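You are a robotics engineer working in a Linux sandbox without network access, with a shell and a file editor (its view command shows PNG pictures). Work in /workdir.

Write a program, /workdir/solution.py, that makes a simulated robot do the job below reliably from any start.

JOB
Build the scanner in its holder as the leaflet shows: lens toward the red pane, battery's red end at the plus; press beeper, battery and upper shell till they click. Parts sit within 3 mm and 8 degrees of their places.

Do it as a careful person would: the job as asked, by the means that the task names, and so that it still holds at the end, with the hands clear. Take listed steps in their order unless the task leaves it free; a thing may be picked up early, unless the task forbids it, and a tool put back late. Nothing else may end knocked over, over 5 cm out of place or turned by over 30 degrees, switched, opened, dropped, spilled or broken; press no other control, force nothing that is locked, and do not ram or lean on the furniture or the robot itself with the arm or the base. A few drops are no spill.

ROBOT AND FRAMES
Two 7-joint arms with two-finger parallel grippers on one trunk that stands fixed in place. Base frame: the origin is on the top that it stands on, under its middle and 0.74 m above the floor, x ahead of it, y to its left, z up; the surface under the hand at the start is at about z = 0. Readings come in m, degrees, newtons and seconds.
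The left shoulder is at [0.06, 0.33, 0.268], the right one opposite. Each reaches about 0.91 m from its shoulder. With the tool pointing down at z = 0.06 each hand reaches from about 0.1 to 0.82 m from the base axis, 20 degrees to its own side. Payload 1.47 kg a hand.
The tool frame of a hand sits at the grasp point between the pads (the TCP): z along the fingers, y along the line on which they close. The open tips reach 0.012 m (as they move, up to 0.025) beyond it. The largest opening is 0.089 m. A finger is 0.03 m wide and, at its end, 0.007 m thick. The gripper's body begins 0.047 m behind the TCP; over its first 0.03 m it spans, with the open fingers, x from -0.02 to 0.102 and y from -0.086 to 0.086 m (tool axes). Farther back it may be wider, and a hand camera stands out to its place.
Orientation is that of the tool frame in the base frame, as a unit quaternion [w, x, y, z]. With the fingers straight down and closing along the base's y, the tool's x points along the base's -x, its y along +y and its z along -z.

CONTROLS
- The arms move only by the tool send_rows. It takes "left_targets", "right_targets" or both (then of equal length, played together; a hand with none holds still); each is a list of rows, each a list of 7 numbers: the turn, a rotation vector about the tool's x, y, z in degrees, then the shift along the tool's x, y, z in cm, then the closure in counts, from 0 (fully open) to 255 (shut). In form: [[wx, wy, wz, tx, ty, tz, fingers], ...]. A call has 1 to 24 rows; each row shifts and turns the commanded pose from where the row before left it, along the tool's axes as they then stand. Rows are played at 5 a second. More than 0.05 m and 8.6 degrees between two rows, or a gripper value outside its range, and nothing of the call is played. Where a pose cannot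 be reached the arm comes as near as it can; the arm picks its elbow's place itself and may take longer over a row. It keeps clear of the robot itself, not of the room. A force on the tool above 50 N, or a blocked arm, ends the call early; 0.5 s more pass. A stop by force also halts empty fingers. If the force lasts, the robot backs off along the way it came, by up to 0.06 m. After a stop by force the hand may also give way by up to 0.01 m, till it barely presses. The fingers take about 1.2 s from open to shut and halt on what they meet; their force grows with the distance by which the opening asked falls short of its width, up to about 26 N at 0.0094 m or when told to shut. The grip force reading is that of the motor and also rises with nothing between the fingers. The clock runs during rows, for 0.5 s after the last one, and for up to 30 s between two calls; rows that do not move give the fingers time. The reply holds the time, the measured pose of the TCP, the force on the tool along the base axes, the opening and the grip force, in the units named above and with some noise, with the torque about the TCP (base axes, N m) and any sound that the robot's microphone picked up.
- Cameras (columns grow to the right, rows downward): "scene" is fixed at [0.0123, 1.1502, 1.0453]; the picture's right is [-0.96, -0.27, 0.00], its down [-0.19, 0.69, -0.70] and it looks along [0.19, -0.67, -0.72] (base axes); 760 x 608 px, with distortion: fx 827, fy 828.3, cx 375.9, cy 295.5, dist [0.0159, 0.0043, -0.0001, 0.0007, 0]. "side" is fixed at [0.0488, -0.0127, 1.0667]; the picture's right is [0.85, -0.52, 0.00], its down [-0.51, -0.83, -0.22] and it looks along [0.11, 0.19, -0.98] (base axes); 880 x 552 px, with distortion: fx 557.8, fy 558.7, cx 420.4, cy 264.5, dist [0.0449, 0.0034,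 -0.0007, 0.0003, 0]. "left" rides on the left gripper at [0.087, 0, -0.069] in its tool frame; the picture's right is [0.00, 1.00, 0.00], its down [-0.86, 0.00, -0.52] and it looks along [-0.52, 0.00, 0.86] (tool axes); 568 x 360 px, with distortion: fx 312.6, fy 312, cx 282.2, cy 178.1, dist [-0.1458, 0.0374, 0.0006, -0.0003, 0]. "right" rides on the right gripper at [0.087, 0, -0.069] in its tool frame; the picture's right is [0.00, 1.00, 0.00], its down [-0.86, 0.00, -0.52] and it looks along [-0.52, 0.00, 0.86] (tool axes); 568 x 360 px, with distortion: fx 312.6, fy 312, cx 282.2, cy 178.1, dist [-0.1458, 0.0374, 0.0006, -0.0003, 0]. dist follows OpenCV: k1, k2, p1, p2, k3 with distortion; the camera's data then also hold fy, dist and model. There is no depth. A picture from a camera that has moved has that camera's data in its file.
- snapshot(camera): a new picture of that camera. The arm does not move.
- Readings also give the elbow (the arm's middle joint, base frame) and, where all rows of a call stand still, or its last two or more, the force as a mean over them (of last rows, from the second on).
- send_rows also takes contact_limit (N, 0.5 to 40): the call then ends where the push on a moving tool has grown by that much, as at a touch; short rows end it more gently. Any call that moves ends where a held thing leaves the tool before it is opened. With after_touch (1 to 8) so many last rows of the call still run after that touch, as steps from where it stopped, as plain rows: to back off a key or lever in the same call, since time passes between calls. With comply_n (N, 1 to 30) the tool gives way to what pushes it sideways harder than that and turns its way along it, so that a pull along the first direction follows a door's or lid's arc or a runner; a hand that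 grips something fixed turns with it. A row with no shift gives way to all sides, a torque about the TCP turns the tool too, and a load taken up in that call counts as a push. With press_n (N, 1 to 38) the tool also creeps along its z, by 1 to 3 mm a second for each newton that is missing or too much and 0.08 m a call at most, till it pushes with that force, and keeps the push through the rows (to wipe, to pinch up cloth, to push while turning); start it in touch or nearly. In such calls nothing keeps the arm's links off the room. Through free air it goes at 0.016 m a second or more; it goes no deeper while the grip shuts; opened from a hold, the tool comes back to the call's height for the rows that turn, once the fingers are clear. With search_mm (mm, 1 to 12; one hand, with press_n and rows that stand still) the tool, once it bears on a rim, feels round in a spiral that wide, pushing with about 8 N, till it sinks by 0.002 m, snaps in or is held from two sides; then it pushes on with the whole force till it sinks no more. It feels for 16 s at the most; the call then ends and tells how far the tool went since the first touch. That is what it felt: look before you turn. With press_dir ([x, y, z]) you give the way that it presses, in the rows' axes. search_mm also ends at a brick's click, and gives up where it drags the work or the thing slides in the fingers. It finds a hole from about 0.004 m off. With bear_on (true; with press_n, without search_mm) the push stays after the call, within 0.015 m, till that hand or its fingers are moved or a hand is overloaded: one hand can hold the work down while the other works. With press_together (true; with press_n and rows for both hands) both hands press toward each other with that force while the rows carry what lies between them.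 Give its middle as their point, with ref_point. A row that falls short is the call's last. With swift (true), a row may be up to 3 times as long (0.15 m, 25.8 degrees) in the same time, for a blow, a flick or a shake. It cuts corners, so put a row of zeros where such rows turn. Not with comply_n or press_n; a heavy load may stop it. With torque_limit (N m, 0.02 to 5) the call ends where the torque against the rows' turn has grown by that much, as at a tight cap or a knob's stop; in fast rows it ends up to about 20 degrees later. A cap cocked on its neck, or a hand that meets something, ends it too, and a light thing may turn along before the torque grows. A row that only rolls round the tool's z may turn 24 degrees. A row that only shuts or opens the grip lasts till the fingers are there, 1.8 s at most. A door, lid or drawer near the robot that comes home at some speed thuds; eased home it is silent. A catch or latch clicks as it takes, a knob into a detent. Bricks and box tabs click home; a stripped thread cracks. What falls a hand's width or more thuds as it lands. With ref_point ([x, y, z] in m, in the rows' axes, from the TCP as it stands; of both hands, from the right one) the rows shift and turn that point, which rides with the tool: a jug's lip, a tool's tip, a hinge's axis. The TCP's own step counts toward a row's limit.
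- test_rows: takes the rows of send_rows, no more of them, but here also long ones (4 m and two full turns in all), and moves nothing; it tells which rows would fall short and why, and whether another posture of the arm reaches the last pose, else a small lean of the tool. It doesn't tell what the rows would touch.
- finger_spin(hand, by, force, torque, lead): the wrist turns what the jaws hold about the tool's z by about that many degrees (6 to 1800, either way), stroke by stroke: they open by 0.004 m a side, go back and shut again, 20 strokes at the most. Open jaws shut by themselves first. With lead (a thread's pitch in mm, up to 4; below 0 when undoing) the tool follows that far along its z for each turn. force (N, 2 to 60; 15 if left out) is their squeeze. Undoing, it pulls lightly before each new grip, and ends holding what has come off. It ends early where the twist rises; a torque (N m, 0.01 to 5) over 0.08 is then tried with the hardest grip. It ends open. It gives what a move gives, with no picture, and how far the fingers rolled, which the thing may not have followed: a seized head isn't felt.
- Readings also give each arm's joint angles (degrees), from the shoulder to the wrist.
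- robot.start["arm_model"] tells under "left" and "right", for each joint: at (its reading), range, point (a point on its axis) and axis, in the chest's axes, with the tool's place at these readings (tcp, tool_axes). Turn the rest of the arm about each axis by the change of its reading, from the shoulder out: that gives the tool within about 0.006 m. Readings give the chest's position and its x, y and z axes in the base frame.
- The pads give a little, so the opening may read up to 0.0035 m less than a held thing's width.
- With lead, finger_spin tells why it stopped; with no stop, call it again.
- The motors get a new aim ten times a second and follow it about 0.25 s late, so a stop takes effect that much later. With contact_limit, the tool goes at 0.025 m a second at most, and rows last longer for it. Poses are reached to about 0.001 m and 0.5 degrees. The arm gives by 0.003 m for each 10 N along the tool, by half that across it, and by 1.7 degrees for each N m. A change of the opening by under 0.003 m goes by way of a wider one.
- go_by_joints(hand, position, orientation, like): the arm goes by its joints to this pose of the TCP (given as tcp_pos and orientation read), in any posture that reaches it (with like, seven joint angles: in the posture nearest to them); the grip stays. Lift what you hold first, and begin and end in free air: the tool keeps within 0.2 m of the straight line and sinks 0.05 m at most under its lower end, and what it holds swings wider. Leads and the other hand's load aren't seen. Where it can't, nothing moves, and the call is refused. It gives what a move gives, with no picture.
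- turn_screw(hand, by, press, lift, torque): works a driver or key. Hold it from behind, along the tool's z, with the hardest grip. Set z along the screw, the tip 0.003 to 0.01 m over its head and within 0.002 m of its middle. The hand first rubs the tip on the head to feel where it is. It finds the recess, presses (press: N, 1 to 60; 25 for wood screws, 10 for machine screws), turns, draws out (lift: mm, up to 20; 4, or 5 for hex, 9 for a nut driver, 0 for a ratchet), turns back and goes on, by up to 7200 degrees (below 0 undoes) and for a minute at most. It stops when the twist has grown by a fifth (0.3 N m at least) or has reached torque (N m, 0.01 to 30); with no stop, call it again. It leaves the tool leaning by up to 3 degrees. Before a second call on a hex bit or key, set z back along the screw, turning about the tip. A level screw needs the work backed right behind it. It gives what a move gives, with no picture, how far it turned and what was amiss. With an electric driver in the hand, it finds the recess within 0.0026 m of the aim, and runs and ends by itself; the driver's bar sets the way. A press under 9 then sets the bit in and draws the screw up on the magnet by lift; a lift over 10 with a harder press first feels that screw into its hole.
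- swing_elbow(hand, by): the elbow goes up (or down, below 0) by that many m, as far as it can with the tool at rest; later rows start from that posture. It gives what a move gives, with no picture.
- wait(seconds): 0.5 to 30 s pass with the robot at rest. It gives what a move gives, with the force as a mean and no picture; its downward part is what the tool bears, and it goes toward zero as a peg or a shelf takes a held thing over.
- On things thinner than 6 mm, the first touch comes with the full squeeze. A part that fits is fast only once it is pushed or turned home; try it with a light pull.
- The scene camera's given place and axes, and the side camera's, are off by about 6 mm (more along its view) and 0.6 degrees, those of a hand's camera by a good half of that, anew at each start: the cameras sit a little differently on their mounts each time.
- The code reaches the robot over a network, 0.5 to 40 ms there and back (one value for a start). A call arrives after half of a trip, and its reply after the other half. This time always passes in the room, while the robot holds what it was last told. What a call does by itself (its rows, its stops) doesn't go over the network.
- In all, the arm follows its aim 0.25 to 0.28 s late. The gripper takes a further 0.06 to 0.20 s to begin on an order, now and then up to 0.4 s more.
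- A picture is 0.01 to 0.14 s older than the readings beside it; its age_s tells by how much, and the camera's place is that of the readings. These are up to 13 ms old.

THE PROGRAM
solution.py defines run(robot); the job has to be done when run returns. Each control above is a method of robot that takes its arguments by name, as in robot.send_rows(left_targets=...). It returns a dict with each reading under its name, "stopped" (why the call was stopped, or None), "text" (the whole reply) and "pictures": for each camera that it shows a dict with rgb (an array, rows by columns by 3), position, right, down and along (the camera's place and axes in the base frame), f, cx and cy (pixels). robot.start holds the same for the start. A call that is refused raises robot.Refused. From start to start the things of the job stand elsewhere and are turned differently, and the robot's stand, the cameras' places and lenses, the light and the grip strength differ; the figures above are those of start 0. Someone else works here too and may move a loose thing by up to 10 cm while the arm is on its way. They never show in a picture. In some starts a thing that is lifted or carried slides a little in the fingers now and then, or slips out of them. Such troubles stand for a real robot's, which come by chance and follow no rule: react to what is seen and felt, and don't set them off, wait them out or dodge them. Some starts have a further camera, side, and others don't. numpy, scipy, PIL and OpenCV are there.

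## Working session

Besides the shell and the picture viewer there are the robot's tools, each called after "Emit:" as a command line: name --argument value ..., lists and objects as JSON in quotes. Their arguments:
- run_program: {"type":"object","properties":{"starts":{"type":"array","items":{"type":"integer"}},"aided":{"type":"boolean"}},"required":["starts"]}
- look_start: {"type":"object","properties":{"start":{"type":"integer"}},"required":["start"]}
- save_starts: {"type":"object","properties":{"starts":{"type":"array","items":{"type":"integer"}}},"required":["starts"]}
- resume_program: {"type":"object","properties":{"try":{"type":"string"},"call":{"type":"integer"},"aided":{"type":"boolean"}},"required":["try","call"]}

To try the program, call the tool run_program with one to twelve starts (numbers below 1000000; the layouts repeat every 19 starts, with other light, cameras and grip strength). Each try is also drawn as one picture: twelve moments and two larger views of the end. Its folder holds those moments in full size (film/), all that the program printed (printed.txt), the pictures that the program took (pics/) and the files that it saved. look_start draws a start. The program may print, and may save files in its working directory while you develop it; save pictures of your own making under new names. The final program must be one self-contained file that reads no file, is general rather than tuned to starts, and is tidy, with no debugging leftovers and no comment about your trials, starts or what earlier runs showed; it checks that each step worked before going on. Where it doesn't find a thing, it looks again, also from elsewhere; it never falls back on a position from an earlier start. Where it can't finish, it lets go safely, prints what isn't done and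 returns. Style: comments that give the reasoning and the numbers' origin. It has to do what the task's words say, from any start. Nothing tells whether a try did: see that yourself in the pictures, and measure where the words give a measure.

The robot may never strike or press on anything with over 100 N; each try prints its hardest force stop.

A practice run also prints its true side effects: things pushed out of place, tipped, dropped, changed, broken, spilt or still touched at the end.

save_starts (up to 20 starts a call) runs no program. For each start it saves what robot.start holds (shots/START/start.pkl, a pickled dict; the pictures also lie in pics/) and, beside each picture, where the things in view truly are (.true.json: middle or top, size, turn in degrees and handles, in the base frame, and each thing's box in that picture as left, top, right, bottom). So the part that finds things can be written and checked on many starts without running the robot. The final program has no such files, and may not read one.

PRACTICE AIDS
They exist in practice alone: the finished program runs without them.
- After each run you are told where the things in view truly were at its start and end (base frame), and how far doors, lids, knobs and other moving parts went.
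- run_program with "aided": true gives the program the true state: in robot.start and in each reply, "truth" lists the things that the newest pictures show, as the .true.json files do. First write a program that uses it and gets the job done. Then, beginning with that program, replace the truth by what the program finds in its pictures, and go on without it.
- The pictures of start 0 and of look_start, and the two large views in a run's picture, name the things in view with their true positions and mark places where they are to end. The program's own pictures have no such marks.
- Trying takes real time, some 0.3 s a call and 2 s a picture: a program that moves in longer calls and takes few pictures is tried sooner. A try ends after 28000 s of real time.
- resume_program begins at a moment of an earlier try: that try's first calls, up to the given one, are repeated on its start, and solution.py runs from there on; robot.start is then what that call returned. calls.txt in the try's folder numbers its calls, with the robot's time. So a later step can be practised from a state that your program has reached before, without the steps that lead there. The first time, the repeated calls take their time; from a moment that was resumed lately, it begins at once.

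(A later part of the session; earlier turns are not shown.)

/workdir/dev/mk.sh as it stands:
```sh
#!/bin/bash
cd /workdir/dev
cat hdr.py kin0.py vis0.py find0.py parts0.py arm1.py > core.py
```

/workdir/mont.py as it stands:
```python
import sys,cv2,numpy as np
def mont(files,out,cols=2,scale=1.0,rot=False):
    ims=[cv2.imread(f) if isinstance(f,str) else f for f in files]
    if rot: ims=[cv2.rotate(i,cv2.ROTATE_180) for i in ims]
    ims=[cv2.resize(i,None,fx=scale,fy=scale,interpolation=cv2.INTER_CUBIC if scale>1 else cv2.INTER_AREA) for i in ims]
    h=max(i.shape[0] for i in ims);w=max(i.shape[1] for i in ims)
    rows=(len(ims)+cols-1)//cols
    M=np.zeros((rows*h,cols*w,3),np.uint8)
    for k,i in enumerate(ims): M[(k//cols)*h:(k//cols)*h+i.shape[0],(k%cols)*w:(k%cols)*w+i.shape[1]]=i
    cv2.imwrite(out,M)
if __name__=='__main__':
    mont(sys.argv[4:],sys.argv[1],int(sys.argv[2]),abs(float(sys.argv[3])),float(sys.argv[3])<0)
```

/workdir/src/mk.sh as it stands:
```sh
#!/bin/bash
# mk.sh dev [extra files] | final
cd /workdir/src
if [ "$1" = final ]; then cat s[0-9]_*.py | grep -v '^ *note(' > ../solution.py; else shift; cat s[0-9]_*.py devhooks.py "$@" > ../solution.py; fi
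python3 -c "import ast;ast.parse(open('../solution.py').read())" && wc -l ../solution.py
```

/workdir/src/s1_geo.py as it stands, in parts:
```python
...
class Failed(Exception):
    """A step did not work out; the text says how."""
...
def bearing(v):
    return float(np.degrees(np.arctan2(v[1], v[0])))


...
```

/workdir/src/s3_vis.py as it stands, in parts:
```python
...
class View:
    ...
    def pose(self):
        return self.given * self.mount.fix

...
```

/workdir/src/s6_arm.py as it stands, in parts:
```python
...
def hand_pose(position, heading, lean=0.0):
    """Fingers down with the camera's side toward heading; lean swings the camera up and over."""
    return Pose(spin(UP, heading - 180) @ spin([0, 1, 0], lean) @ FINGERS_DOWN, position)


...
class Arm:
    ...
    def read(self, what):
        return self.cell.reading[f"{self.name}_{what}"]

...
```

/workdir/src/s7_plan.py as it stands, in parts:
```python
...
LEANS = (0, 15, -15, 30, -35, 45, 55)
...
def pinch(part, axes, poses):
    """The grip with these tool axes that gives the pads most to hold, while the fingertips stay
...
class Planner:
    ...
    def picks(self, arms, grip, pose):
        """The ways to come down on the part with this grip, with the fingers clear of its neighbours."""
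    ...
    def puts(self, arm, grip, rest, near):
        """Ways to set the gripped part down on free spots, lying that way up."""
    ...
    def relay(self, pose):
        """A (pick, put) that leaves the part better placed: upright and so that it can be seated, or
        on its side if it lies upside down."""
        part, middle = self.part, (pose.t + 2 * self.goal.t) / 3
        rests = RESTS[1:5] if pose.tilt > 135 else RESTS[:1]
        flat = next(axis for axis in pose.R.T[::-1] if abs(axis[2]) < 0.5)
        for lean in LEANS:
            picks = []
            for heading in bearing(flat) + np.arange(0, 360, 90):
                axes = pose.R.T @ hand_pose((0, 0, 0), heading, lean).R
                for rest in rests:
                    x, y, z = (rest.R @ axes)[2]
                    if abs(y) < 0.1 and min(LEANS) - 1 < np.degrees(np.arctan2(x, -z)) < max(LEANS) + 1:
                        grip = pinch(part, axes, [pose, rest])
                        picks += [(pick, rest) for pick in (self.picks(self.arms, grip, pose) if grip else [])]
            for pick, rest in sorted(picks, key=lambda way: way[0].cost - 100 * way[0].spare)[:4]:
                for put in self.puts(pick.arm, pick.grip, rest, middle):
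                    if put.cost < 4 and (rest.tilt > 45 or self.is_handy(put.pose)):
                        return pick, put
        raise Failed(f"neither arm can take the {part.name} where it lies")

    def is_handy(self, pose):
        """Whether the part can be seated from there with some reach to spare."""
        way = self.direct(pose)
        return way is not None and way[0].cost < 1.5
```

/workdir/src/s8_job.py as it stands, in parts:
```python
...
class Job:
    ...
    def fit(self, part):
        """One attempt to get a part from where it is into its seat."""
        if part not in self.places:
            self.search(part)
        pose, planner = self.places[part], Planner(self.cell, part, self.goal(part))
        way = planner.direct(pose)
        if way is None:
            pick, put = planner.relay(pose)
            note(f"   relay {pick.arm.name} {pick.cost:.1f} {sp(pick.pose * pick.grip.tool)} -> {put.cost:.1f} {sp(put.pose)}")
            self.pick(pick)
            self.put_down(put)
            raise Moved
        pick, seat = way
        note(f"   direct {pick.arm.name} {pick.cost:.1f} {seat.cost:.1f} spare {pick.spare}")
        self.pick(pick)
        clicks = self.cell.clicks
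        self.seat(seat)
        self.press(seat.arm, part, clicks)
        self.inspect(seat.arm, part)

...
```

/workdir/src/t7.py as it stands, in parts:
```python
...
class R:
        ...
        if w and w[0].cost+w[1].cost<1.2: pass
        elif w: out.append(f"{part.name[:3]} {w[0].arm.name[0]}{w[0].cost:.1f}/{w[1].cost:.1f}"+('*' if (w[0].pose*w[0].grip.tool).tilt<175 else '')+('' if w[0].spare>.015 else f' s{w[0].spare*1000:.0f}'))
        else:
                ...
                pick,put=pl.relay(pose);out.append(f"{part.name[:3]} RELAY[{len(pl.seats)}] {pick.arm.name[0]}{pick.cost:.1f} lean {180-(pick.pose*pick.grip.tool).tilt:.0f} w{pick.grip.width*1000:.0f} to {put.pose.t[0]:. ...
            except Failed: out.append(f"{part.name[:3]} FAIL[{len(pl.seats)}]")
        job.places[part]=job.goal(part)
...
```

```bash
cd /workdir/src
python3 - <<'EOF'
s=open('s7_plan.py').read()
a=s.index("        for lean in LEANS:\n            picks");b=s.index("        raise Failed(f\"neither")
s=s[:a]+'''        picks = []
        for lean in LEANS:
            for heading in bearing(flat) + np.arange(0, 360, 90):
                axes = pose.R.T @ hand_pose((0, 0, 0), heading, lean).R
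                for rest in rests:
                    x, y, z = (rest.R @ axes)[2]
                    if abs(y) < 0.1 and min(LEANS) - 1 < np.degrees(np.arctan2(x, -z)) < max(LEANS) + 1:
                        grip = pinch(part, axes, [pose, rest])
                        picks += [(pick.cost + abs(lean) / 15 - 100 * pick.spare, pick, rest)
                                  for pick in (self.picks(self.arms, grip, pose) if grip else [])]
        for _, pick, rest in sorted(picks, key=lambda way: way[0])[:12]:
            for put in self.puts(pick.arm, pick.grip, rest, middle):
                if put.cost < 3 and (rest.tilt > 45 or self.is_handy(put.pose)):
                    return pick, put
'''+s[b:]
s=s.replace('''        raise Failed(f"neither arm can take the {part.name} where it lies")
''','''        return None
''').replace('''on its side if it lies upside down."""''','''on its side if it lies upside down. None if there is none."""''')
s=s.replace("return way is not None and way[0].cost < 1.5","return way is not None and way[0].cost < 1")
open('s7_plan.py','w').write(s)
s=open('s8_job.py').read()
s=s.replace('''        if way is None:
            pick, put = planner.relay(pose)
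''','''        # A pick at the very end of a joint's range is left to a relay, if there is an easier one.
        relay = planner.relay(pose) if way is None or way[0].cost > 2.5 else None
        if relay is None and way is None:
            raise Failed(f"neither arm can take the {part.name} where it lies")
        if way is None or (relay is not None and relay[0].cost < way[0].cost):
            pick, put = relay
''')
open('s8_job.py','w').write(s)
s=open('t7.py').read()
s=s.replace("except Failed","except TypeError").replace("elif w: out","elif w and w[0].cost<=2.5: out")
open('t7.py','w').write(s)
EOF
(python3 t7.py {0..9} > /tmp/o1 2>&1 &  python3 t7.py {10..18} > /tmp/o2 2>&1; wait); cat /tmp/o1 /tmp/o2; ./mk.sh dev
```

```text
0 3s low l2.0/1.6*
1 5s low r0.0/1.6* | sca RELAY[12] r0.4 lean 35 w21 to 0.26,-0.06 | tri l0.2/1.9*
2 5s low r0.0/1.6* | sca RELAY[10] l0.3 lean 35 w22 to 0.32,-0.06 | bat l0.1/1.6*
3 5s cir r1.6/1.6* | bee l0.7/1.5* | tri RELAY[12] l0.3 lean 35 w9 to 0.26,-0.15 | upp RELAY[12] l0.6 lean 30 w36 to 0.26,0.18
4 3s bee l0.7/1.6*
5 4s cir RELAY[12] r0.3 lean 35 w15 to 0.29,-0.12 | tri r2.0/1.9* | bat l0.1/2.0*
6 4s con r0.0/1.6* | upp l1.0/0.4
7 8s cir l1.8/0.6 | bee RELAY[12] r0.6 lean 35 w11 to 0.29,-0.06
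8 8s bee RELAY[12] r0.5 lean 35 w11 to 0.26,-0.06
9 3s red l0.5/1.5* | bee l0.1/1.5* | bat l0.2/1.5* | upp l1.4/0.0
10 5s low r0.4/1.5* | cir RELAY[12] r2.0 lean 35 w14 to 0.17,-0.09
11 4s low l2.4/1.6* | sca RELAY[12] r0.8 lean 35 w22 to 0.23,0.15 | tri l0.7/1.6*
12 5s cir r1.2/0.0 | bee l0.4/1.6* | tri RELAY[12] r0.7 lean 35 w17 to 0.17,-0.09
13 5s low r0.7/1.9* | sca l1.1/0.2 | upp RELAY[12] l0.5 lean 35 w36 to 0.26,0.27
14 9s bee RELAY[12] r0.4 lean 35 w11 to 0.29,-0.09 | tri l0.7/1.6*
15 5s tri RELAY[12] r0.4 lean 35 w14 to 0.17,-0.15
16 3s low l0.3/1.2 | tri l1.5/0.2 | con r0.0/1.7*
17 6s low RELAY[12] r0.4 lean 30 w36 to 0.26,0.27 | cir l0.7/1.6* | tri RELAY[12] l0.3 lean 35 w17 to 0.29,-0.06 | bat l0.0/1.2 | upp l0.7/0.6
18 6s tri RELAY[12] r0.7 lean 15 w17 to 0.35,0.39 | upp RELAY[12] l0.1 lean 15 w36 to 0.26,0.48
1654 ../solution.py
```

Emit:
run_program --starts '[19,20,29]' --aided true

```text
start 19: the program crashed; ended at 291 s after 195 calls; force stops 0; side effects: scan board is still touched; picture: runs/020_start19/film.png
truly, at the start (base frame, m): lower scanner shell middle [0.179, 0.474, 0.011], turned -6.0 degrees; red scanner pane middle [0.254, 0.106, 0.02], turned -85.0 degrees; green lamp lens middle [0.299, 0.11, 0.02], turned -85.0 degrees; charging contact plate middle [0.344, 0.114, 0.02], turned -85.0 degrees; scan engine middle [0.403, -0.186, 0.011], turned -64.0 degrees; green circuit board middle [0.33, -0.046, 0.009], turned 67.0 degrees; white trigger switch middle [0.188, -0.071, 0.011], turned -83.0 degrees; orange trigger middle [0.409, -0.081, 0.011], turned 68.0 degrees; black beeper middle [0.513, -0.032, 0.008], turned -32.0 degrees; blue battery middle [0.304, 0.057, 0.017], turned -85.0 degrees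; upper scanner shell middle [0.437, 0.561, 0.009], turned -122.0 degrees; leaflet middle [0.559, 0.218, 0.133], turned -85.0 degrees; small parts rack middle [0.301, 0.085, 0.008], turned -85.0 degrees
truly, at the end (base frame, m): lower scanner shell middle [0.305, 0.25, 0.023], turned -90.0 degrees; red scanner pane middle [0.371, 0.292, 0.029], turned 165.0 degrees; green lamp lens middle [0.373, 0.232, 0.029], turned 75.0 degrees; charging contact plate middle [0.344, 0.115, 0.02], turned -85.0 degrees; scan engine middle [0.366, 0.274, 0.028], turned -105.0 degrees; green circuit board middle [0.35, 0.232, 0.036], turned -106.0 degrees; white trigger switch middle [0.188, -0.071, 0.011], turned -83.0 degrees; orange trigger middle [0.409, -0.081, 0.011], turned 68.0 degrees; black beeper middle [0.513, -0.032, 0.008], turned -32.0 degrees; blue battery middle [0.304, 0.057, 0.017], turned -85.0 degrees; upper scanner shell middle [0.437, 0.561, 0.009], turned -122.0 degrees; small parts rack middle [0.301, 0.086, 0.008], turned -85.0 degrees; leaflet middle [0.559, 0.218, 0.133], turned -85.0 degrees
0.51] heights [9.09] clicks 0
   probe 14 aim [-1.  -0.6] at [-1.3   0.09] heights [9.19] clicks 0
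   probe 15 aim [-0.6  1.6] at [-1.12  1.38] heights [3.3 3.2] clicks 0
   probe 16 aim [1.2 0.2] at [0.25 1.08] heights [8.38] clicks 0
   probe 17 aim [-0.8 -0.8] at [-0.16  1.18] heights [3.21 3.21] clicks 0
   probe 18 aim [-0.8 -0.8] at [-1.24  0.67] heights [8.87] clicks 0
   probe 19 aim [-0.8 -0.8] at [-0.68  0.11] heights [12.47] clicks 0
   probe 20 aim [ 0.4 -1.6] at [ 0.31 -2.66] heights [9.28] clicks 0
   probe 21 aim [1.2 0.2] at [ 1.59 -1.28] heights [9.18] clicks 0
   probe 22 aim [1.2 0.2] at [ 1.96 -1.55] heights [9.35] clicks 0
   probe 23 aim [1.2 0.2] at [1.17 0.61] heights [9.17] clicks 0
   probe 24 aim [-1. -1.] at [-1.44 -2.38] heights [9.27] clicks 0
   probe 25 aim [-1. -1.] at [-0.36 -1.36] heights [9.27] clicks 0
   probe 26 aim [-1.2 -1. ] at [-1.62 -0.33] heights [9.27] clicks 0
   probe 27 aim [ 0.6 -1.4] at [ 1.54 -1.54] heights [9.37] clicks 0
   probe 28 aim [ 1.  -0.2] at [-0.01  0.16] heights [9.08] clicks 0
   probe 29 aim [ 0.4 -1.4] at [ 0.69 -2.2 ] heights [9.37] clicks 0
Trying again: the circuit board does not go into its seat.
Traceback (most recent call last):
  File "solution.py", line 1579, in build_in
    self.fit(part)
    ~~~~~~~~^^^^^^
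  File "solution.py", line 1563, in fit
    self.seat(seat)
    ~~~~~~~~~^^^^^^
  File "solution.py", line 1502, in seat
    self.insert(arm, self.goal(part))
    ~~~~~~~~~~~^^^^^^^^^^^^^^^^^^^^^^
  File "solution.py", line 1491, in insert
    raise Failed(f"the {part.name} does not go into its seat")
<run_path>.Failed: the circuit board does not go into its seat

During handling of the above exception, another exception occurred:

Traceback (most recent call last):
  File "solution.py", line 1653, in run
    _run(robot)
    ~~~~^^^^^^^
  File "solution.py", line 1597, in run
    Job(robot).build()
    ~~~~~~~~~~~~~~~~^^
  File "solution.py", line 1591, in build
    self.build_in(part)
    ~~~~~~~~~~~~~^^^^^^
  File "solution.py", line 1635, in build_in
    return _build_in(self, part)
  File "solution.py", line 1585, in build_in
    self.recover()
    ~~~~~~~~~~~~^^
  File "solution.py", line 1571, in recover
    raise Failed("holding")
<run_path>.Failed: holding

start 20: the program crashed; ended at 349 s after 227 calls; force stops 0; side effects: scan board is still touched; picture: runs/020_start20/film.png
truly, at the start (base frame, m): lower scanner shell middle [0.195, 0.182, 0.011], turned -99.0 degrees; red scanner pane middle [0.228, -0.128, 0.02], turned -106.0 degrees; green lamp lens middle [0.272, -0.14, 0.02], turned -106.0 degrees; charging contact plate middle [0.315, -0.153, 0.02], turned -106.0 degrees; scan engine middle [0.153, -0.252, 0.011], turned 157.0 degrees; green circuit board middle [0.327, -0.055, 0.009], turned 161.0 degrees; white trigger switch middle [0.335, -0.279, 0.011], turned 9.0 degrees; orange trigger middle [0.226, -0.285, 0.011], turned -145.0 degrees; black beeper middle [0.175, 0.047, 0.008], turned 37.0 degrees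; blue battery middle [0.257, -0.192, 0.017], turned -106.0 degrees; upper scanner shell middle [0.292, 0.48, 0.009], turned -151.0 degrees; leaflet middle [0.563, 0.023, 0.133], turned -77.0 degrees; small parts rack middle [0.265, -0.164, 0.008], turned -106.0 degrees
truly, at the end (base frame, m): lower scanner shell middle [0.305, 0.051, 0.023], turned -90.0 degrees; red scanner pane middle [0.37, 0.093, 0.029], turned -15.0 degrees; green lamp lens middle [0.373, 0.033, 0.029], turned -105.0 degrees; charging contact plate middle [0.315, -0.152, 0.02], turned -106.0 degrees; scan engine middle [0.365, 0.074, 0.028], turned -105.0 degrees; green circuit board middle [0.355, 0.034, 0.03], turned -105.0 degrees; white trigger switch middle [0.335, -0.279, 0.011], turned 9.0 degrees; orange trigger middle [0.226, -0.285, 0.011], turned -145.0 degrees; black beeper middle [0.175, 0.047, 0.008], turned 37.0 degrees; blue battery middle [0.257, -0.191, 0.017], turned -106.0 degrees; upper scanner shell middle [0.292, 0.48, 0.009], turned -151.0 degrees; leaflet middle [0.563, 0.023, 0.133], turned -77.0 degrees; small parts rack middle [0.265, -0.164, 0.008], turned -106.0 degrees
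0.23] heights [3.26 3.27] clicks 0
   probe 15 aim [ 0.4 -1.8] at [ 0.77 -0.46] heights [3.27 3.27] clicks 0
   probe 16 aim [-1.   1.4] at [0.71 0.5 ] heights [3.39 3.29] clicks 0
   probe 17 aim [-1.   1.4] at [-0.92  0.74] heights [3.29 3.3 ] clicks 0
   probe 18 aim [ 0.2 -1.8] at [-0.06 -0.8 ] heights [3.18 3.16] clicks 0
   probe 19 aim [ 0.4 -1.8] at [-0.01 -0.8 ] heights [3.33 3.3 ] clicks 0
   probe 20 aim [1.8 0.8] at [ 0.99 -0.42] heights [3.16 3.06] clicks 0
   probe 21 aim [ 0.2 -2. ] at [ 0.36 -0.82] heights [3.19 3.09] clicks 0
   probe 22 aim [1.8 0.8] at [ 0.71 -0.78] heights [3.45 3.43] clicks 0
   probe 23 aim [-2.  -0.2] at [ 0.19 -1.1 ] heights [3.48 3.36] clicks 0
   probe 24 aim [-2.  -0.2] at [-1.17  0.4 ] heights [3.06 2.8 ] clicks 0
   probe 25 aim [1.8 0.8] at [-0.56  1.37] heights [2.89 2.89] clicks 0
   probe 26 aim [1.8 0.8] at [0.8  1.16] heights [2.96 2.94] clicks 0
   probe 27 aim [2.  0.6] at [0.93 0.22] heights [3.22 3.13] clicks 0
   probe 28 aim [-2.  -0.6] at [-0.7  -0.75] heights [3.04 2.94] clicks 0
   probe 29 aim [-2.  -0.4] at [-1.01 -0.53] heights [3.1 3.1] clicks 0
Trying again: the circuit board does not go into its seat.
Traceback (most recent call last):
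  File "solution.py", line 1579, in build_in
    self.fit(part)
    ~~~~~~~~^^^^^^
  File "solution.py", line 1563, in fit
    self.seat(seat)
    ~~~~~~~~~^^^^^^
  File "solution.py", line 1502, in seat
    self.insert(arm, self.goal(part))
    ~~~~~~~~~~~^^^^^^^^^^^^^^^^^^^^^^
  File "solution.py", line 1491, in insert
    raise Failed(f"the {part.name} does not go into its seat")
<run_path>.Failed: the circuit board does not go into its seat

During handling of the above exception, another exception occurred:

Traceback (most recent call last):
  File "solution.py", line 1653, in run
    _run(robot)
    ~~~~^^^^^^^
  File "solution.py", line 1597, in run
    Job(robot).build()
    ~~~~~~~~~~~~~~~~^^
  File "solution.py", line 1591, in build
    self.build_in(part)
    ~~~~~~~~~~~~~^^^^^^
  File "solution.py", line 1635, in build_in
    return _build_in(self, part)
  File "solution.py", line 1585, in build_in
    self.recover()
    ~~~~~~~~~~~~^^
  File "solution.py", line 1571, in recover
    raise Failed("holding")
<run_path>.Failed: holding

start 29: the program crashed; ended at 187 s after 137 calls; force stops 0; side effects: none; picture: runs/020_start29/film.png
truly, at the start (base frame, m): lower scanner shell middle [0.251, 0.294, 0.011], turned -95.0 degrees; red scanner pane middle [0.234, -0.173, 0.02], turned -73.0 degrees; green lamp lens middle [0.277, -0.16, 0.02], turned -73.0 degrees; charging contact plate middle [0.32, -0.147, 0.02], turned -73.0 degrees; scan engine middle [0.348, -0.069, 0.011], turned -176.0 degrees; green circuit board middle [0.054, -0.249, 0.009], turned 17.0 degrees; white trigger switch middle [0.403, -0.142, 0.011], turned 96.0 degrees; orange trigger middle [0.233, -0.064, 0.011], turned 44.0 degrees; black beeper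 middle [0.339, -0.331, 0.008], turned -127.0 degrees; blue battery middle [0.293, -0.211, 0.017], turned -73.0 degrees; upper scanner shell middle [0.283, 0.485, 0.009], turned -111.0 degrees; leaflet middle [0.535, 0.089, 0.133], turned -90.0 degrees; small parts rack middle [0.284, -0.184, 0.008], turned -73.0 degrees
truly, at the end (base frame, m): lower scanner shell middle [0.255, 0.051, 0.023], turned -90.0 degrees; red scanner pane middle [0.32, 0.093, 0.029], turned 165.0 degrees; green lamp lens middle [0.323, 0.032, 0.029], turned 74.0 degrees; charging contact plate middle [0.32, -0.146, 0.02], turned -73.0 degrees; scan engine middle [0.316, 0.074, 0.028], turned -105.0 degrees; green circuit board middle [0.054, -0.249, 0.009], turned 17.0 degrees; white trigger switch middle [0.403, -0.142, 0.011], turned 96.0 degrees; orange trigger middle [0.233, -0.064, 0.011], turned 44.0 degrees; black beeper middle [0.339, -0.331, 0.008], turned -127.0 degrees; blue battery middle [0.292, -0.21, 0.017], turned -73.0 degrees; upper scanner shell middle [0.283, 0.485, 0.009], turned -111.0 degrees; small parts rack middle [0.284, -0.183, 0.008], turned -73.0 degrees
-0.02 -0.8 ] tilt 2
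   shell 0.80 [-0.36 -0.46  0.  ] yaw -0.0 tilt 0.0
   probe 0 aim [0. 0.] at [0.08 0.54] heights [4.72 0.72] clicks 0
      pic 36 call 129
   inspect 0.94 [-0.98  0.1   0.19] yaw -0.6 tilt 1.2 true <err [-0.54 -0.17 -1.62] yaw 0.6 tilt 0>
===== circuit board call 129 clock 173.7 cpu 17
   relay right 1.7 [  42.92 -237.59   33.85] yaw -73.5 tilt 145.0 -> 0.3 [170. -90.   0.] yaw -120.0 tilt 0.0
      pic 37 call 134
      track 0.27/0.85 [  53.42 -248.86   -0.  ] yaw 16.5 tilt 0.0 | 0.27/0.85 [  53.42 -248.85   -0.  ] yaw 16.5 tilt 0.0
   confirm 0.85 <err [-0.58  0.14 -0.5 ] yaw -0.5 tilt 0>
Trying again: the right arm was stopped on its way.
      call 137 send_rows stopped in row 1 (right hand): the arm was blocked (hand on the robot's body); the commanded pose is now the m ['stops so far: 1']
Traceback (most recent call last):
  File "solution.py", line 1579, in build_in
    self.fit(part)
    ~~~~~~~~^^^^^^
  File "solution.py", line 1556, in fit
    self.pick(pick)
    ~~~~~~~~~^^^^^^
  File "solution.py", line 1416, in pick
    arm.move((pose * grip.tool).raised(clear + 0.015), settle=3)
    ~~~~~~~~^^^^^^^^^^^^^^^^^^^^^^^^^^^^^^^^^^^^^^^^^^^^^^^^^^^^
  File "solution.py", line 1086, in move
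    raise Failed(f"the {self.name} arm was stopped on its way")
<run_path>.Failed: the right arm was stopped on its way

During handling of the above exception, another exception occurred:

Traceback (most recent call last):
  File "solution.py", line 1653, in run
    _run(robot)
    ~~~~^^^^^^^
  File "solution.py", line 1597, in run
    Job(robot).build()
    ~~~~~~~~~~~~~~~~^^
  File "solution.py", line 1591, in build
    self.build_in(part)
    ~~~~~~~~~~~~~^^^^^^
  File "solution.py", line 1635, in build_in
    return _build_in(self, part)
  File "solution.py", line 1585, in build_in
    self.recover()
    ~~~~~~~~~~~~^^
  File "solution.py", line 1574, in recover
    arm.rise()
    ~~~~~~~~^^
  File "solution.py", line 1064, in rise
    self.move(self.pose.raised(height - self.pose.t[2]), settle=0)
    ~~~~~~~~~^^^^^^^^^^^^^^^^^^^^^^^^^^^^^^^^^^^^^^^^^^^^^^^^^^^^^
  File "solution.py", line 1086, in move
    raise Failed(f"the {self.name} arm was stopped on its way")
<run_path>.Failed: the right arm was stopped on its way
```

```bash
cd /workdir; wc -l src/s[0-9]_*.py; grep -v "pic \|track" runs/020_start19/printed.txt | cut -c1-190 | head -95
```

```text
    8 src/s0_hdr.py
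  207 src/s1_geo.py
  147 src/s2_things.py
  250 src/s3_vis.py
  129 src/s4_table.py
   75 src/s5_kin.py
  322 src/s6_arm.py
  145 src/s7_plan.py
  314 src/s8_job.py
 1597 total
   leaflet 1.36 [463.25 207.12   0.  ] yaw -84.9 tilt 0.0
   holder 1.73 [306.71 253.54   0.  ] yaw -90.4 tilt 0.0
   calibrated right 5 [305.28 249.47  -0.37] yaw -90.4 tilt 0.0 0.92 mount [-3.12 -1.26  1.02] [-0.23 -0.26  0.16]
   calibrated left 4 [304.87 249.59  -0.31] yaw -90.1 tilt 0.0 0.94 mount [2.29 1.68 3.63] [ 0.06  0.02 -0.05]
   stock rack           1.57 [301.92  84.28  -0.  ] yaw -85.1 tilt 0.0 <err [ 0.92 -0.72  7.5 ] yaw -0.1 tilt 0>
   stock upper shell    1.54 [434.84 561.34  -0.  ] yaw -121.7 tilt 0.0 <err [-2.01  0.48 -0.45] yaw 0.3 tilt 0>
   stock lower shell    1.63 [178.09 473.61  -0.  ] yaw -6.2 tilt 0.0 <err [-1.1  -0.32 -0.  ] yaw -0.2 tilt 0>
   stock trigger        1.64 [407.9  -80.43  -0.  ] yaw 68.2 tilt 0.0 <err [-1.16  0.44 -0.  ] yaw 0.2 tilt 0>
   stock circuit board  1.08 [328.48 -44.92  -0.  ] yaw 66.5 tilt 0.0 <err [-1.52  1.08 -0.5 ] yaw -0.5 tilt 0>
   stock trigger switch 1.37 [187.4  -70.12  -0.  ] yaw 104.2 tilt 0.0 <err [-0.6   0.88 -0.5 ] yaw 7.2 tilt 0>
   stock scan engine    1.16 [ 401.88 -184.44   -0.  ] yaw -60.0 tilt 0.0 <err [-1.15  1.61  0.05] yaw 4.0 tilt 0>
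   stock beeper         1.45 [511.01 -30.9   -0.  ] yaw 6.7 tilt 0.0 <err [-1.99  1.1   0.05] yaw 8.7 tilt 0>
===== lower shell call 44 clock 55.6 cpu 17
   direct left 2.1 1.6 spare 0.016
   confirm 0.89 <err [-0.65 -0.78 -0.  ] yaw -0.1 tilt 0>
   confirm 0.87 <err [-0.46 -0.39 -0.  ] yaw -0.1 tilt 0>
   both <err [-0.51 -0.48 -0.  ] yaw -0.1 tilt 0>
   shut 35.9 of 36.0 [ 0.46 -0.35 -0.12]
   baseline 0.69 [-0.02  0.25 -0.52] yaw -0.4 tilt 0.8
   hold 0.79 slip [ 0.54  0.   -0.18] turn -0.3 width 35.9 true [0.95 0.1  0.3 ] tilt 0
   probe 0 aim [0. 0.] at [-0.42  0.53] heights [0.33] clicks 0
   home [-0.51  0.62  0.15] clicks 0
   inspect 0.86 [-0.01  0.52  0.41] yaw -0.3 tilt 0.3 true <err [-1.08 -0.21 -0.31] yaw -0.1 tilt 0>
   shell 0.84 [-0.05  0.29  0.  ] yaw -0.3 tilt 0.0
===== scan engine call 65 clock 95.6 cpu 19
   direct left 0.0 0.1 spare 0.016
   confirm 0.87 <err [-0.54  0.57  0.05] yaw -1.0 tilt 0>
   confirm 0.77 <err [-0.23  0.52  0.05] yaw -0.8 tilt 0>
   both <err [-0.35  0.56  0.05] yaw -0.5 tilt 0>
   shut 21.3 of 20.6 [-0.07 -0.02  0.03]
   baseline 0.80 [-0.05  0.77 -1.62] yaw -0.5 tilt 1.9
   hold 0.84 slip [ 0.02  0.   -0.55] turn -2.2 width 21.3 true [0.05 0.32 0.55] tilt 0
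   shell 0.82 [0.03 0.32 0.  ] yaw -0.2 tilt 0.0
   probe 0 aim [0. 0.] at [ 1.55 -1.05] heights [7.81 0.71] clicks 0
   inspect 0.90 [0.22 0.49 1.49] yaw 0.1 tilt 1.0 true <err [ 0.78  0.22 -0.46] yaw -0.3 tilt 0>
===== red pane call 87 clock 122.1 cpu 20
   direct left 0.1 0.1 spare 0.016
   confirm 0.82 <err [-0.77  0.13 -0.5 ] yaw 0.5 tilt 0>
   confirm 0.61 <err [-1.33  0.22 -0.5 ] yaw 0.7 tilt 0>
   both <err [-0.81  0.15 -0.5 ] yaw 1.2 tilt 0>
   shut 30.2 of 30.0 [-0.31  0.28 -0.49]
   baseline 0.65 [ 0.37 -0.82 -1.41] yaw 0.7 tilt 0.3
   hold 0.85 slip [ 1.33  0.   -0.48] turn -0.0 width 30.2 true [-0.52  0.18  0.1 ] tilt 0
   shell 0.79 [ 0.73 -0.29  0.  ] yaw 0.1 tilt 0.0
   probe 0 aim [0. 0.] at [0.3  1.13] heights [8.56] clicks 0
   probe 1 aim [ 0.  -0.2] at [0.3  0.59] heights [11.37] clicks 0
   probe 2 aim [-0.2 -0.4] at [ 0.   -0.51] heights [11.1] clicks 0
   probe 3 aim [-0.8  0.2] at [-1.07 -0.78] heights [11.15] clicks 0
   probe 4 aim [-0.8  0.4] at [-0.77  0.35] heights [9.49] clicks 0
   probe 5 aim [ 1.  -0.4] at [-0.66 -0.95] heights [11.72] clicks 0
   probe 6 aim [ 1.  -0.4] at [ 2.02 -1.09] heights [11.61] clicks 0
   probe 7 aim [ 1.  -0.2] at [1.96 0.26] heights [10.44] clicks 0
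   probe 8 aim [ 0.8 -0.4] at [0.02 0.76] heights [9.38] clicks 0
   probe 9 aim [ 0.8 -0.6] at [-0.52  0.39] heights [11.49] clicks 0
   probe 10 aim [ 0.8 -0.6] at [ 0.7  -0.99] heights [11.7] clicks 0
   probe 11 aim [1. 0.] at [ 1.78 -0.65] heights [11.21] clicks 0
   probe 12 aim [1. 0.] at [ 2.38 -1.27] heights [11.42] clicks 0
   probe 13 aim [1. 0.] at [0.36 0.91] heights [0.52] clicks 0
   home [0.65 0.99 0.52] clicks 0
   inspect 0.85 [0.14 0.73 1.03] yaw 0.1 tilt 2.1 true <err [ 0.34 -0.97 -1.01] yaw -0.2 tilt 0>
===== lamp lens call 121 clock 174.2 cpu 21
   direct left 0.1 0.1 spare 0.016
   confirm 0.95 <err [-1.18 -0.49 -0.5 ] yaw 0.5 tilt 0>
   confirm 0.90 <err [-1.74 -0.25 -0.5 ] yaw 0.3 tilt 0>
   both <err [-1.5  -0.32 -0.5 ] yaw 0.5 tilt 0>
   shut 14.0 of 14.0 [-0.1  -0.58  0.47]
   baseline 0.70 [-0.29 -1.49 -1.32] yaw -0.2 tilt 2.4
   hold 0.76 slip [0.24 0.   0.01] turn 1.4 width 14.0 true [-1.03 -0.1   0.4 ] tilt 0
   shell 0.82 [ 0.05 -0.49  0.  ] yaw -0.1 tilt 0.0
   probe 0 aim [0. 0.] at [ 0.42 -0.84] heights [11.61] clicks 0
   probe 1 aim [-0.2  0.2] at [-0.75  1.18] heights [0.41] clicks 0
   home [-0.76  1.22  0.41] clicks 0
   inspect 0.94 [-0.57  0.26  1.1 ] yaw 0.0 tilt 1.7 true <err [-0.79 -0.16 -1.01] yaw -0.2 tilt 0>
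===== circuit board call 143 clock 203.6 cpu 21
   direct left 0.1 0.1 spare 0.016
   confirm 0.88 <err [-1.31  0.31 -0.5 ] yaw 0.7 tilt 0>
   confirm 0.83 <err [-1.47  0.54 -0.5 ] yaw 0.7 tilt 0>
   both <err [-1.41  0.44 -0.5 ] yaw 0.7 tilt 0>
   shut 14.0 of 13.7 [-0.99 -0.7  -0.12]
   baseline 0.79 [-0.16  0.01 -1.26] yaw -0.3 tilt 2.6
   hold 0.79 slip [-0.64 -0.    3.43] turn -3.3 width 14.0 true [-1.16 -0.56  3.6 ] tilt 0
   shell 0.81 [-0.08 -0.4   0.  ] yaw 0.0 tilt 0.0
   probe 0 aim [0. 0.] at [0.16 0.7 ] heights [3.91 3.81] clicks 0
   probe 1 aim [-0.2 -0.4] at [-0.18  0.35] heights [7.11 3.5  3.48] clicks 0
   probe 2 aim [ 0.  -0.8] at [-0.46  0.61] heights [7.41 3.31 3.2 ] clicks 0
   probe 3 aim [ 0.2 -0.8] at [-0.39  0.28] heights [8.53] clicks 0
   probe 4 aim [ 0.4 -0.8] at [ 1.46 -5.75] heights [9.73] clicks 0
   probe 5 aim [ 0.4 -0.8] at [ 0.16 -0.71] heights [9.19] clicks 0
   probe 6 aim [1.2 0. ] at [0.79 1.22] heights [9.2] clicks 0
   probe 7 aim [ 1.2 -0.2] at [ 2.51 -0.95] heights [9.29] clicks 0
   probe 8 aim [ 1.  -0.2] at [ 0.19 -0.03] heights [9.09] clicks 0
   probe 9 aim [-1.  -0.8] at [-1.96 -0.51] heights [9.19] clicks 0
   probe 10 aim [ 1.2 -0.2] at [1.86 1.05] heights [9.19] clicks 0
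   probe 11 aim [ 1.2 -0.4] at [ 1.42 -1.14] heights [9.29] clicks 0
   probe 12 aim [-0.8 -1. ] at [-0.56 -1.5 ] heights [9.29] clicks 0
```

```bash
cd /workdir; grep -v "pic \|track" runs/020_start20/printed.txt | cut -c1-190 | sed -n '13,95p'; tail -8 runs/020_start29/calls.txt | cut -c1-300
```

```text
===== lower shell call 46 clock 61.5 cpu 17
   direct right 0.0 1.6 spare 0.016
   confirm 0.75 <err [0.5  0.45 0.  ] yaw 0.0 tilt 0>
   confirm 0.77 <err [0.47 0.8  0.  ] yaw 0.1 tilt 0>
   both <err [0.51 0.65 0.  ] yaw 0.0 tilt 0>
   shut 36.1 of 36.0 [-0.98  0.69 -0.02]
   baseline 0.81 [-0.81  0.67  0.85] yaw -0.2 tilt 0.7
   hold 0.84 slip [ 0.01 -0.   -0.06] turn -0.2 width 36.1 true [-0.52 -0.69 -0.32] tilt 0
   probe 0 aim [0. 0.] at [-0.81  0.96] heights [6.55 2.33 2.31] clicks 0
   probe 1 aim [ 0.2 -0.2] at [-0.06 -0.66] heights [0.58] clicks 0
   home [-0.06 -0.78  0.2 ] clicks 0
   inspect 0.85 [-0.82 -0.06  0.96] yaw 0.0 tilt 0.2 true <err [ 0.14 -0.43 -0.38] yaw -0.0 tilt 0>
   shell 0.78 [-0.81  0.22  0.  ] yaw -0.0 tilt 0.0
===== scan engine call 72 clock 111.9 cpu 19
   relay right 1.2 [ 163.4  -256.91   30.61] yaw 154.1 tilt 145.0 -> 0.3 [260. -60.   0.] yaw -90.0 tilt 0.0
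   confirm 0.81 <err [1.06 0.02 0.05] yaw 0.5 tilt 0>
   confirm 0.80 <err [ 1.48 -0.23  0.05] yaw 0.4 tilt 0>
   both <err [ 1.14 -0.06  0.05] yaw 0.6 tilt 0>
   shut 21.9 of 21.5 [ 0.16 -0.51  0.79]
   baseline 0.93 [1.09 0.93 0.34] yaw 0.2 tilt 0.6
   moved
   direct right 0.2 0.0 spare 0.016
   confirm 0.87 <err [-0.28  0.81  0.05] yaw 1.2 tilt 0>
   confirm 0.82 <err [-0.69  0.61  0.05] yaw 1.4 tilt 0>
   both <err [-0.48  0.7   0.05] yaw 1.6 tilt 0>
   shut 20.8 of 20.6 [-0.02  1.75  0.43]
   baseline 0.91 [-0.62  0.53 -0.47] yaw 0.0 tilt 1.2
   hold 0.90 slip [ 0.34 -0.   -0.37] turn 0.4 width 20.8 true [-0.3  -0.03 -0.15] tilt 0
   shell 0.79 [-0.67  0.38  0.  ] yaw -0.1 tilt 0.0
   probe 0 aim [0. 0.] at [-0.59 -0.47] heights [5.88 0.68] clicks 0
   inspect 0.91 [-1.24 -0.76  1.6 ] yaw 0.9 tilt 0.6 true <err [-0.08 -0.23 -0.53] yaw -0.1 tilt 0>
===== red pane call 107 clock 159.9 cpu 22
   direct right 0.2 0.0 spare 0.016
   confirm 0.78 <err [ 1.18  0.68 -0.5 ] yaw 0.2 tilt 0>
   confirm 0.79 <err [ 1.12  0.81 -0.5 ] yaw -0.0 tilt 0>
   both <err [ 1.17  0.8  -0.5 ] yaw 0.1 tilt 0>
   shut 29.9 of 30.0 [ 0.29  0.49 -1.19]
   baseline 0.80 [ 0.02 -2.32 -1.32] yaw -0.6 tilt 1.9
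   hold 0.79 slip [-5.25  0.    7.12] turn 6.5 width 29.9 true [-0.61  0.15 -0.2 ] tilt 1
   shell 0.79 [0.07 0.24 0.  ] yaw -0.0 tilt 0.0
   probe 0 aim [0. 0.] at [-1.29 -0.81] heights [0.38] clicks 0
   home [-0.86  0.34  0.58] clicks 0
   inspect 0.87 [-1.07 -0.76  0.2 ] yaw -0.6 tilt 0.9 true <err [ 1.77  0.5  -1.08] yaw -0.1 tilt 0>
===== lamp lens call 128 clock 186.8 cpu 23
   direct right 0.1 0.0 spare 0.016
   confirm 0.91 <err [ 0.45  0.86 -0.5 ] yaw 0.3 tilt 0>
   confirm 0.92 <err [ 0.17  0.67 -0.5 ] yaw 1.1 tilt 0>
   both <err [ 0.31  0.73 -0.5 ] yaw 0.8 tilt 0>
   shut 14.9 of 14.0 [-0.81  1.97  1.27]
   baseline 0.79 [ 0.89 -1.91 -0.36] yaw -4.2 tilt 1.9
   hold 0.68 slip [-2.12  0.    2.65] turn 0.7 width 14.4 true [-0.98  0.79 -0.69] tilt 6
   shell 0.82 [-0.03 -0.96  0.  ] yaw -0.2 tilt 0.0
   probe 0 aim [0. 0.] at [ 0.13 -0.08] heights [0.19] clicks 0
   home [ 0.35 -0.14 -0.11] clicks 0
   inspect 0.96 [ 0.85 -0.39 -1.25] yaw 0.3 tilt 0.4 true <err [ 0.35  1.01 -1.08] yaw -0.2 tilt 0>
===== circuit board call 150 clock 212.0 cpu 23
   direct right 0.1 0.0 spare 0.016
   confirm 0.88 <err [ 0.55  0.12 -0.5 ] yaw 0.3 tilt 0>
   confirm 0.81 <err [ 0.76  0.7  -0.5 ] yaw 0.5 tilt 0>
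   both <err [ 0.62  0.34 -0.5 ] yaw 0.2 tilt 0>
   shut 13.8 of 13.7 [ 1.32 -0.2  -1.12]
   baseline 0.89 [-1.17 -0.09  0.85] yaw 0.8 tilt 1.9
   hold 0.68 slip [-0.47 -0.    3.9 ] turn 1.2 width 13.8 true [-0.36  0.24  3.59] tilt 0
   shell 0.78 [-0.07 -0.42  0.  ] yaw -0.4 tilt 0.0
   probe 0 aim [0. 0.] at [ 0.9  -0.01] heights [4.17 4.26] clicks 0
   probe 1 aim [-0.4  0. ] at [-0.97  0.1 ] heights [4.26 4.26] clicks 0
   probe 2 aim [ 0.  -0.6] at [ 1.26 -0.84] heights [4.36 4.36] clicks 0
   probe 3 aim [0.  0.6] at [-0.09 -0.18] heights [4.07 3.97] clicks 0
   probe 4 aim [0. 1.] at [-0.33  0.68] heights [7.84 3.99 3.49 3.39] clicks 0
   probe 5 aim [-0.2 -1.2] at [ 0.64 -0.09] heights [3.34 3.34] clicks 0
   probe 6 aim [-0.4 -1.2] at [-1.05 -0.97] heights [3.54 3.36] clicks 0
   probe 7 aim [0.6 1.2] at [-0.01  0.3 ] heights [3.25 3.13] clicks 0
   probe 8 aim [ 0.  -1.2] at [-0.53 -0.82] heights [3.63 3.45] clicks 0
   probe 9 aim [0.8 1.2] at [0.78 1.18] heights [3.12 3.02] clicks 0
   probe 10 aim [ 0.2 -1.4] at [ 0.17 -0.79] heights [3.27 3.27] clicks 0
   probe 11 aim [-0.8  1.4] at [-1.09  0.35] heights [3.29 3.27] clicks 0
   probe 12 aim [-0.4  1.6] at [0.06 1.6 ] heights [3.15 3.17] clicks 0
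   probe 13 aim [ 0.4 -1.6] at [-0.14 -0.65] heights [3.36 3.36] clicks 0
   probe 14 aim [1.6 0.6] at [ 0.99 -0.23] heights [3.26 3.27] clicks 0
   probe 15 aim [ 0.4 -1.8] at [ 0.77 -0.46] heights [3.27 3.27] clicks 0
   probe 16 aim [-1.   1.4] at [0.71 0.5 ] heights [3.39 3.29] clicks 0
   probe 17 aim [-1.   1.4] at [-0.92  0.74] heights [3.29 3.3 ] clicks 0
   probe 18 aim [ 0.2 -1.8] at [-0.06 -0.8 ] heights [3.18 3.16] clicks 0
130 175.3 s send_rows
131 178.1 s go_by_joints
132 181.1 s go_by_joints
133 183.3 s go_by_joints
134 183.3 s snapshot
135 185.0 s send_rows
136 186.6 s send_rows
137 187.2 s send_rows
```

```bash
cd /workdir; ls runs/020_start29/film runs/020_start29 | head -50; python3 - <<'EOF'
import cv2,glob
from mont import mont
f=sorted(glob.glob('runs/020_start29/film/*'))
print(f[-3:])
ims=[cv2.imread(x) for x in f[-2:]]+[cv2.imread(sorted(glob.glob('runs/020_start29/pics/*.png'))[-1])]
print([i.shape for i in ims])
mont([cv2.resize(i,(760,int(760*i.shape[0]/i.shape[1]))) for i in ims],'/tmp/a.png',2)
EOF
```

```text
runs/020_start29:
calls.txt
circuitboard_037.pkl
film
film.png
lamplens_032.pkl
lamplens_033.pkl
lamplens_034.pkl
lamplens_035.pkl
lamplens_036.pkl
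lowershell_017.pkl
lowershell_018.pkl
lowershell_019.pkl
lowershell_020.pkl
lowershell_021.pkl
pics
printed.txt
redpane_027.pkl
redpane_028.pkl
redpane_029.pkl
redpane_030.pkl
redpane_031.pkl
scanengine_022.pkl
scanengine_023.pkl
scanengine_024.pkl
scanengine_025.pkl
scanengine_026.pkl
solution.py
start_001.pkl
start_002.pkl
start_003.pkl
start_004.pkl
start_005.pkl
start_006.pkl
start_007.pkl
start_008.pkl
start_009.pkl
start_010.pkl
start_011.pkl
start_012.pkl
start_013.pkl
start_014.pkl
start_015.pkl
start_016.pkl
state109.pk
state129.pk
state45.pk
state66.pk
state88.pk

['runs/020_start29/film/09_140s.png', 'runs/020_start29/film/10_168s.png', 'runs/020_start29/film/11_187s.png']
[(400, 640, 3), (400, 640, 3), (360, 568, 3)]
```

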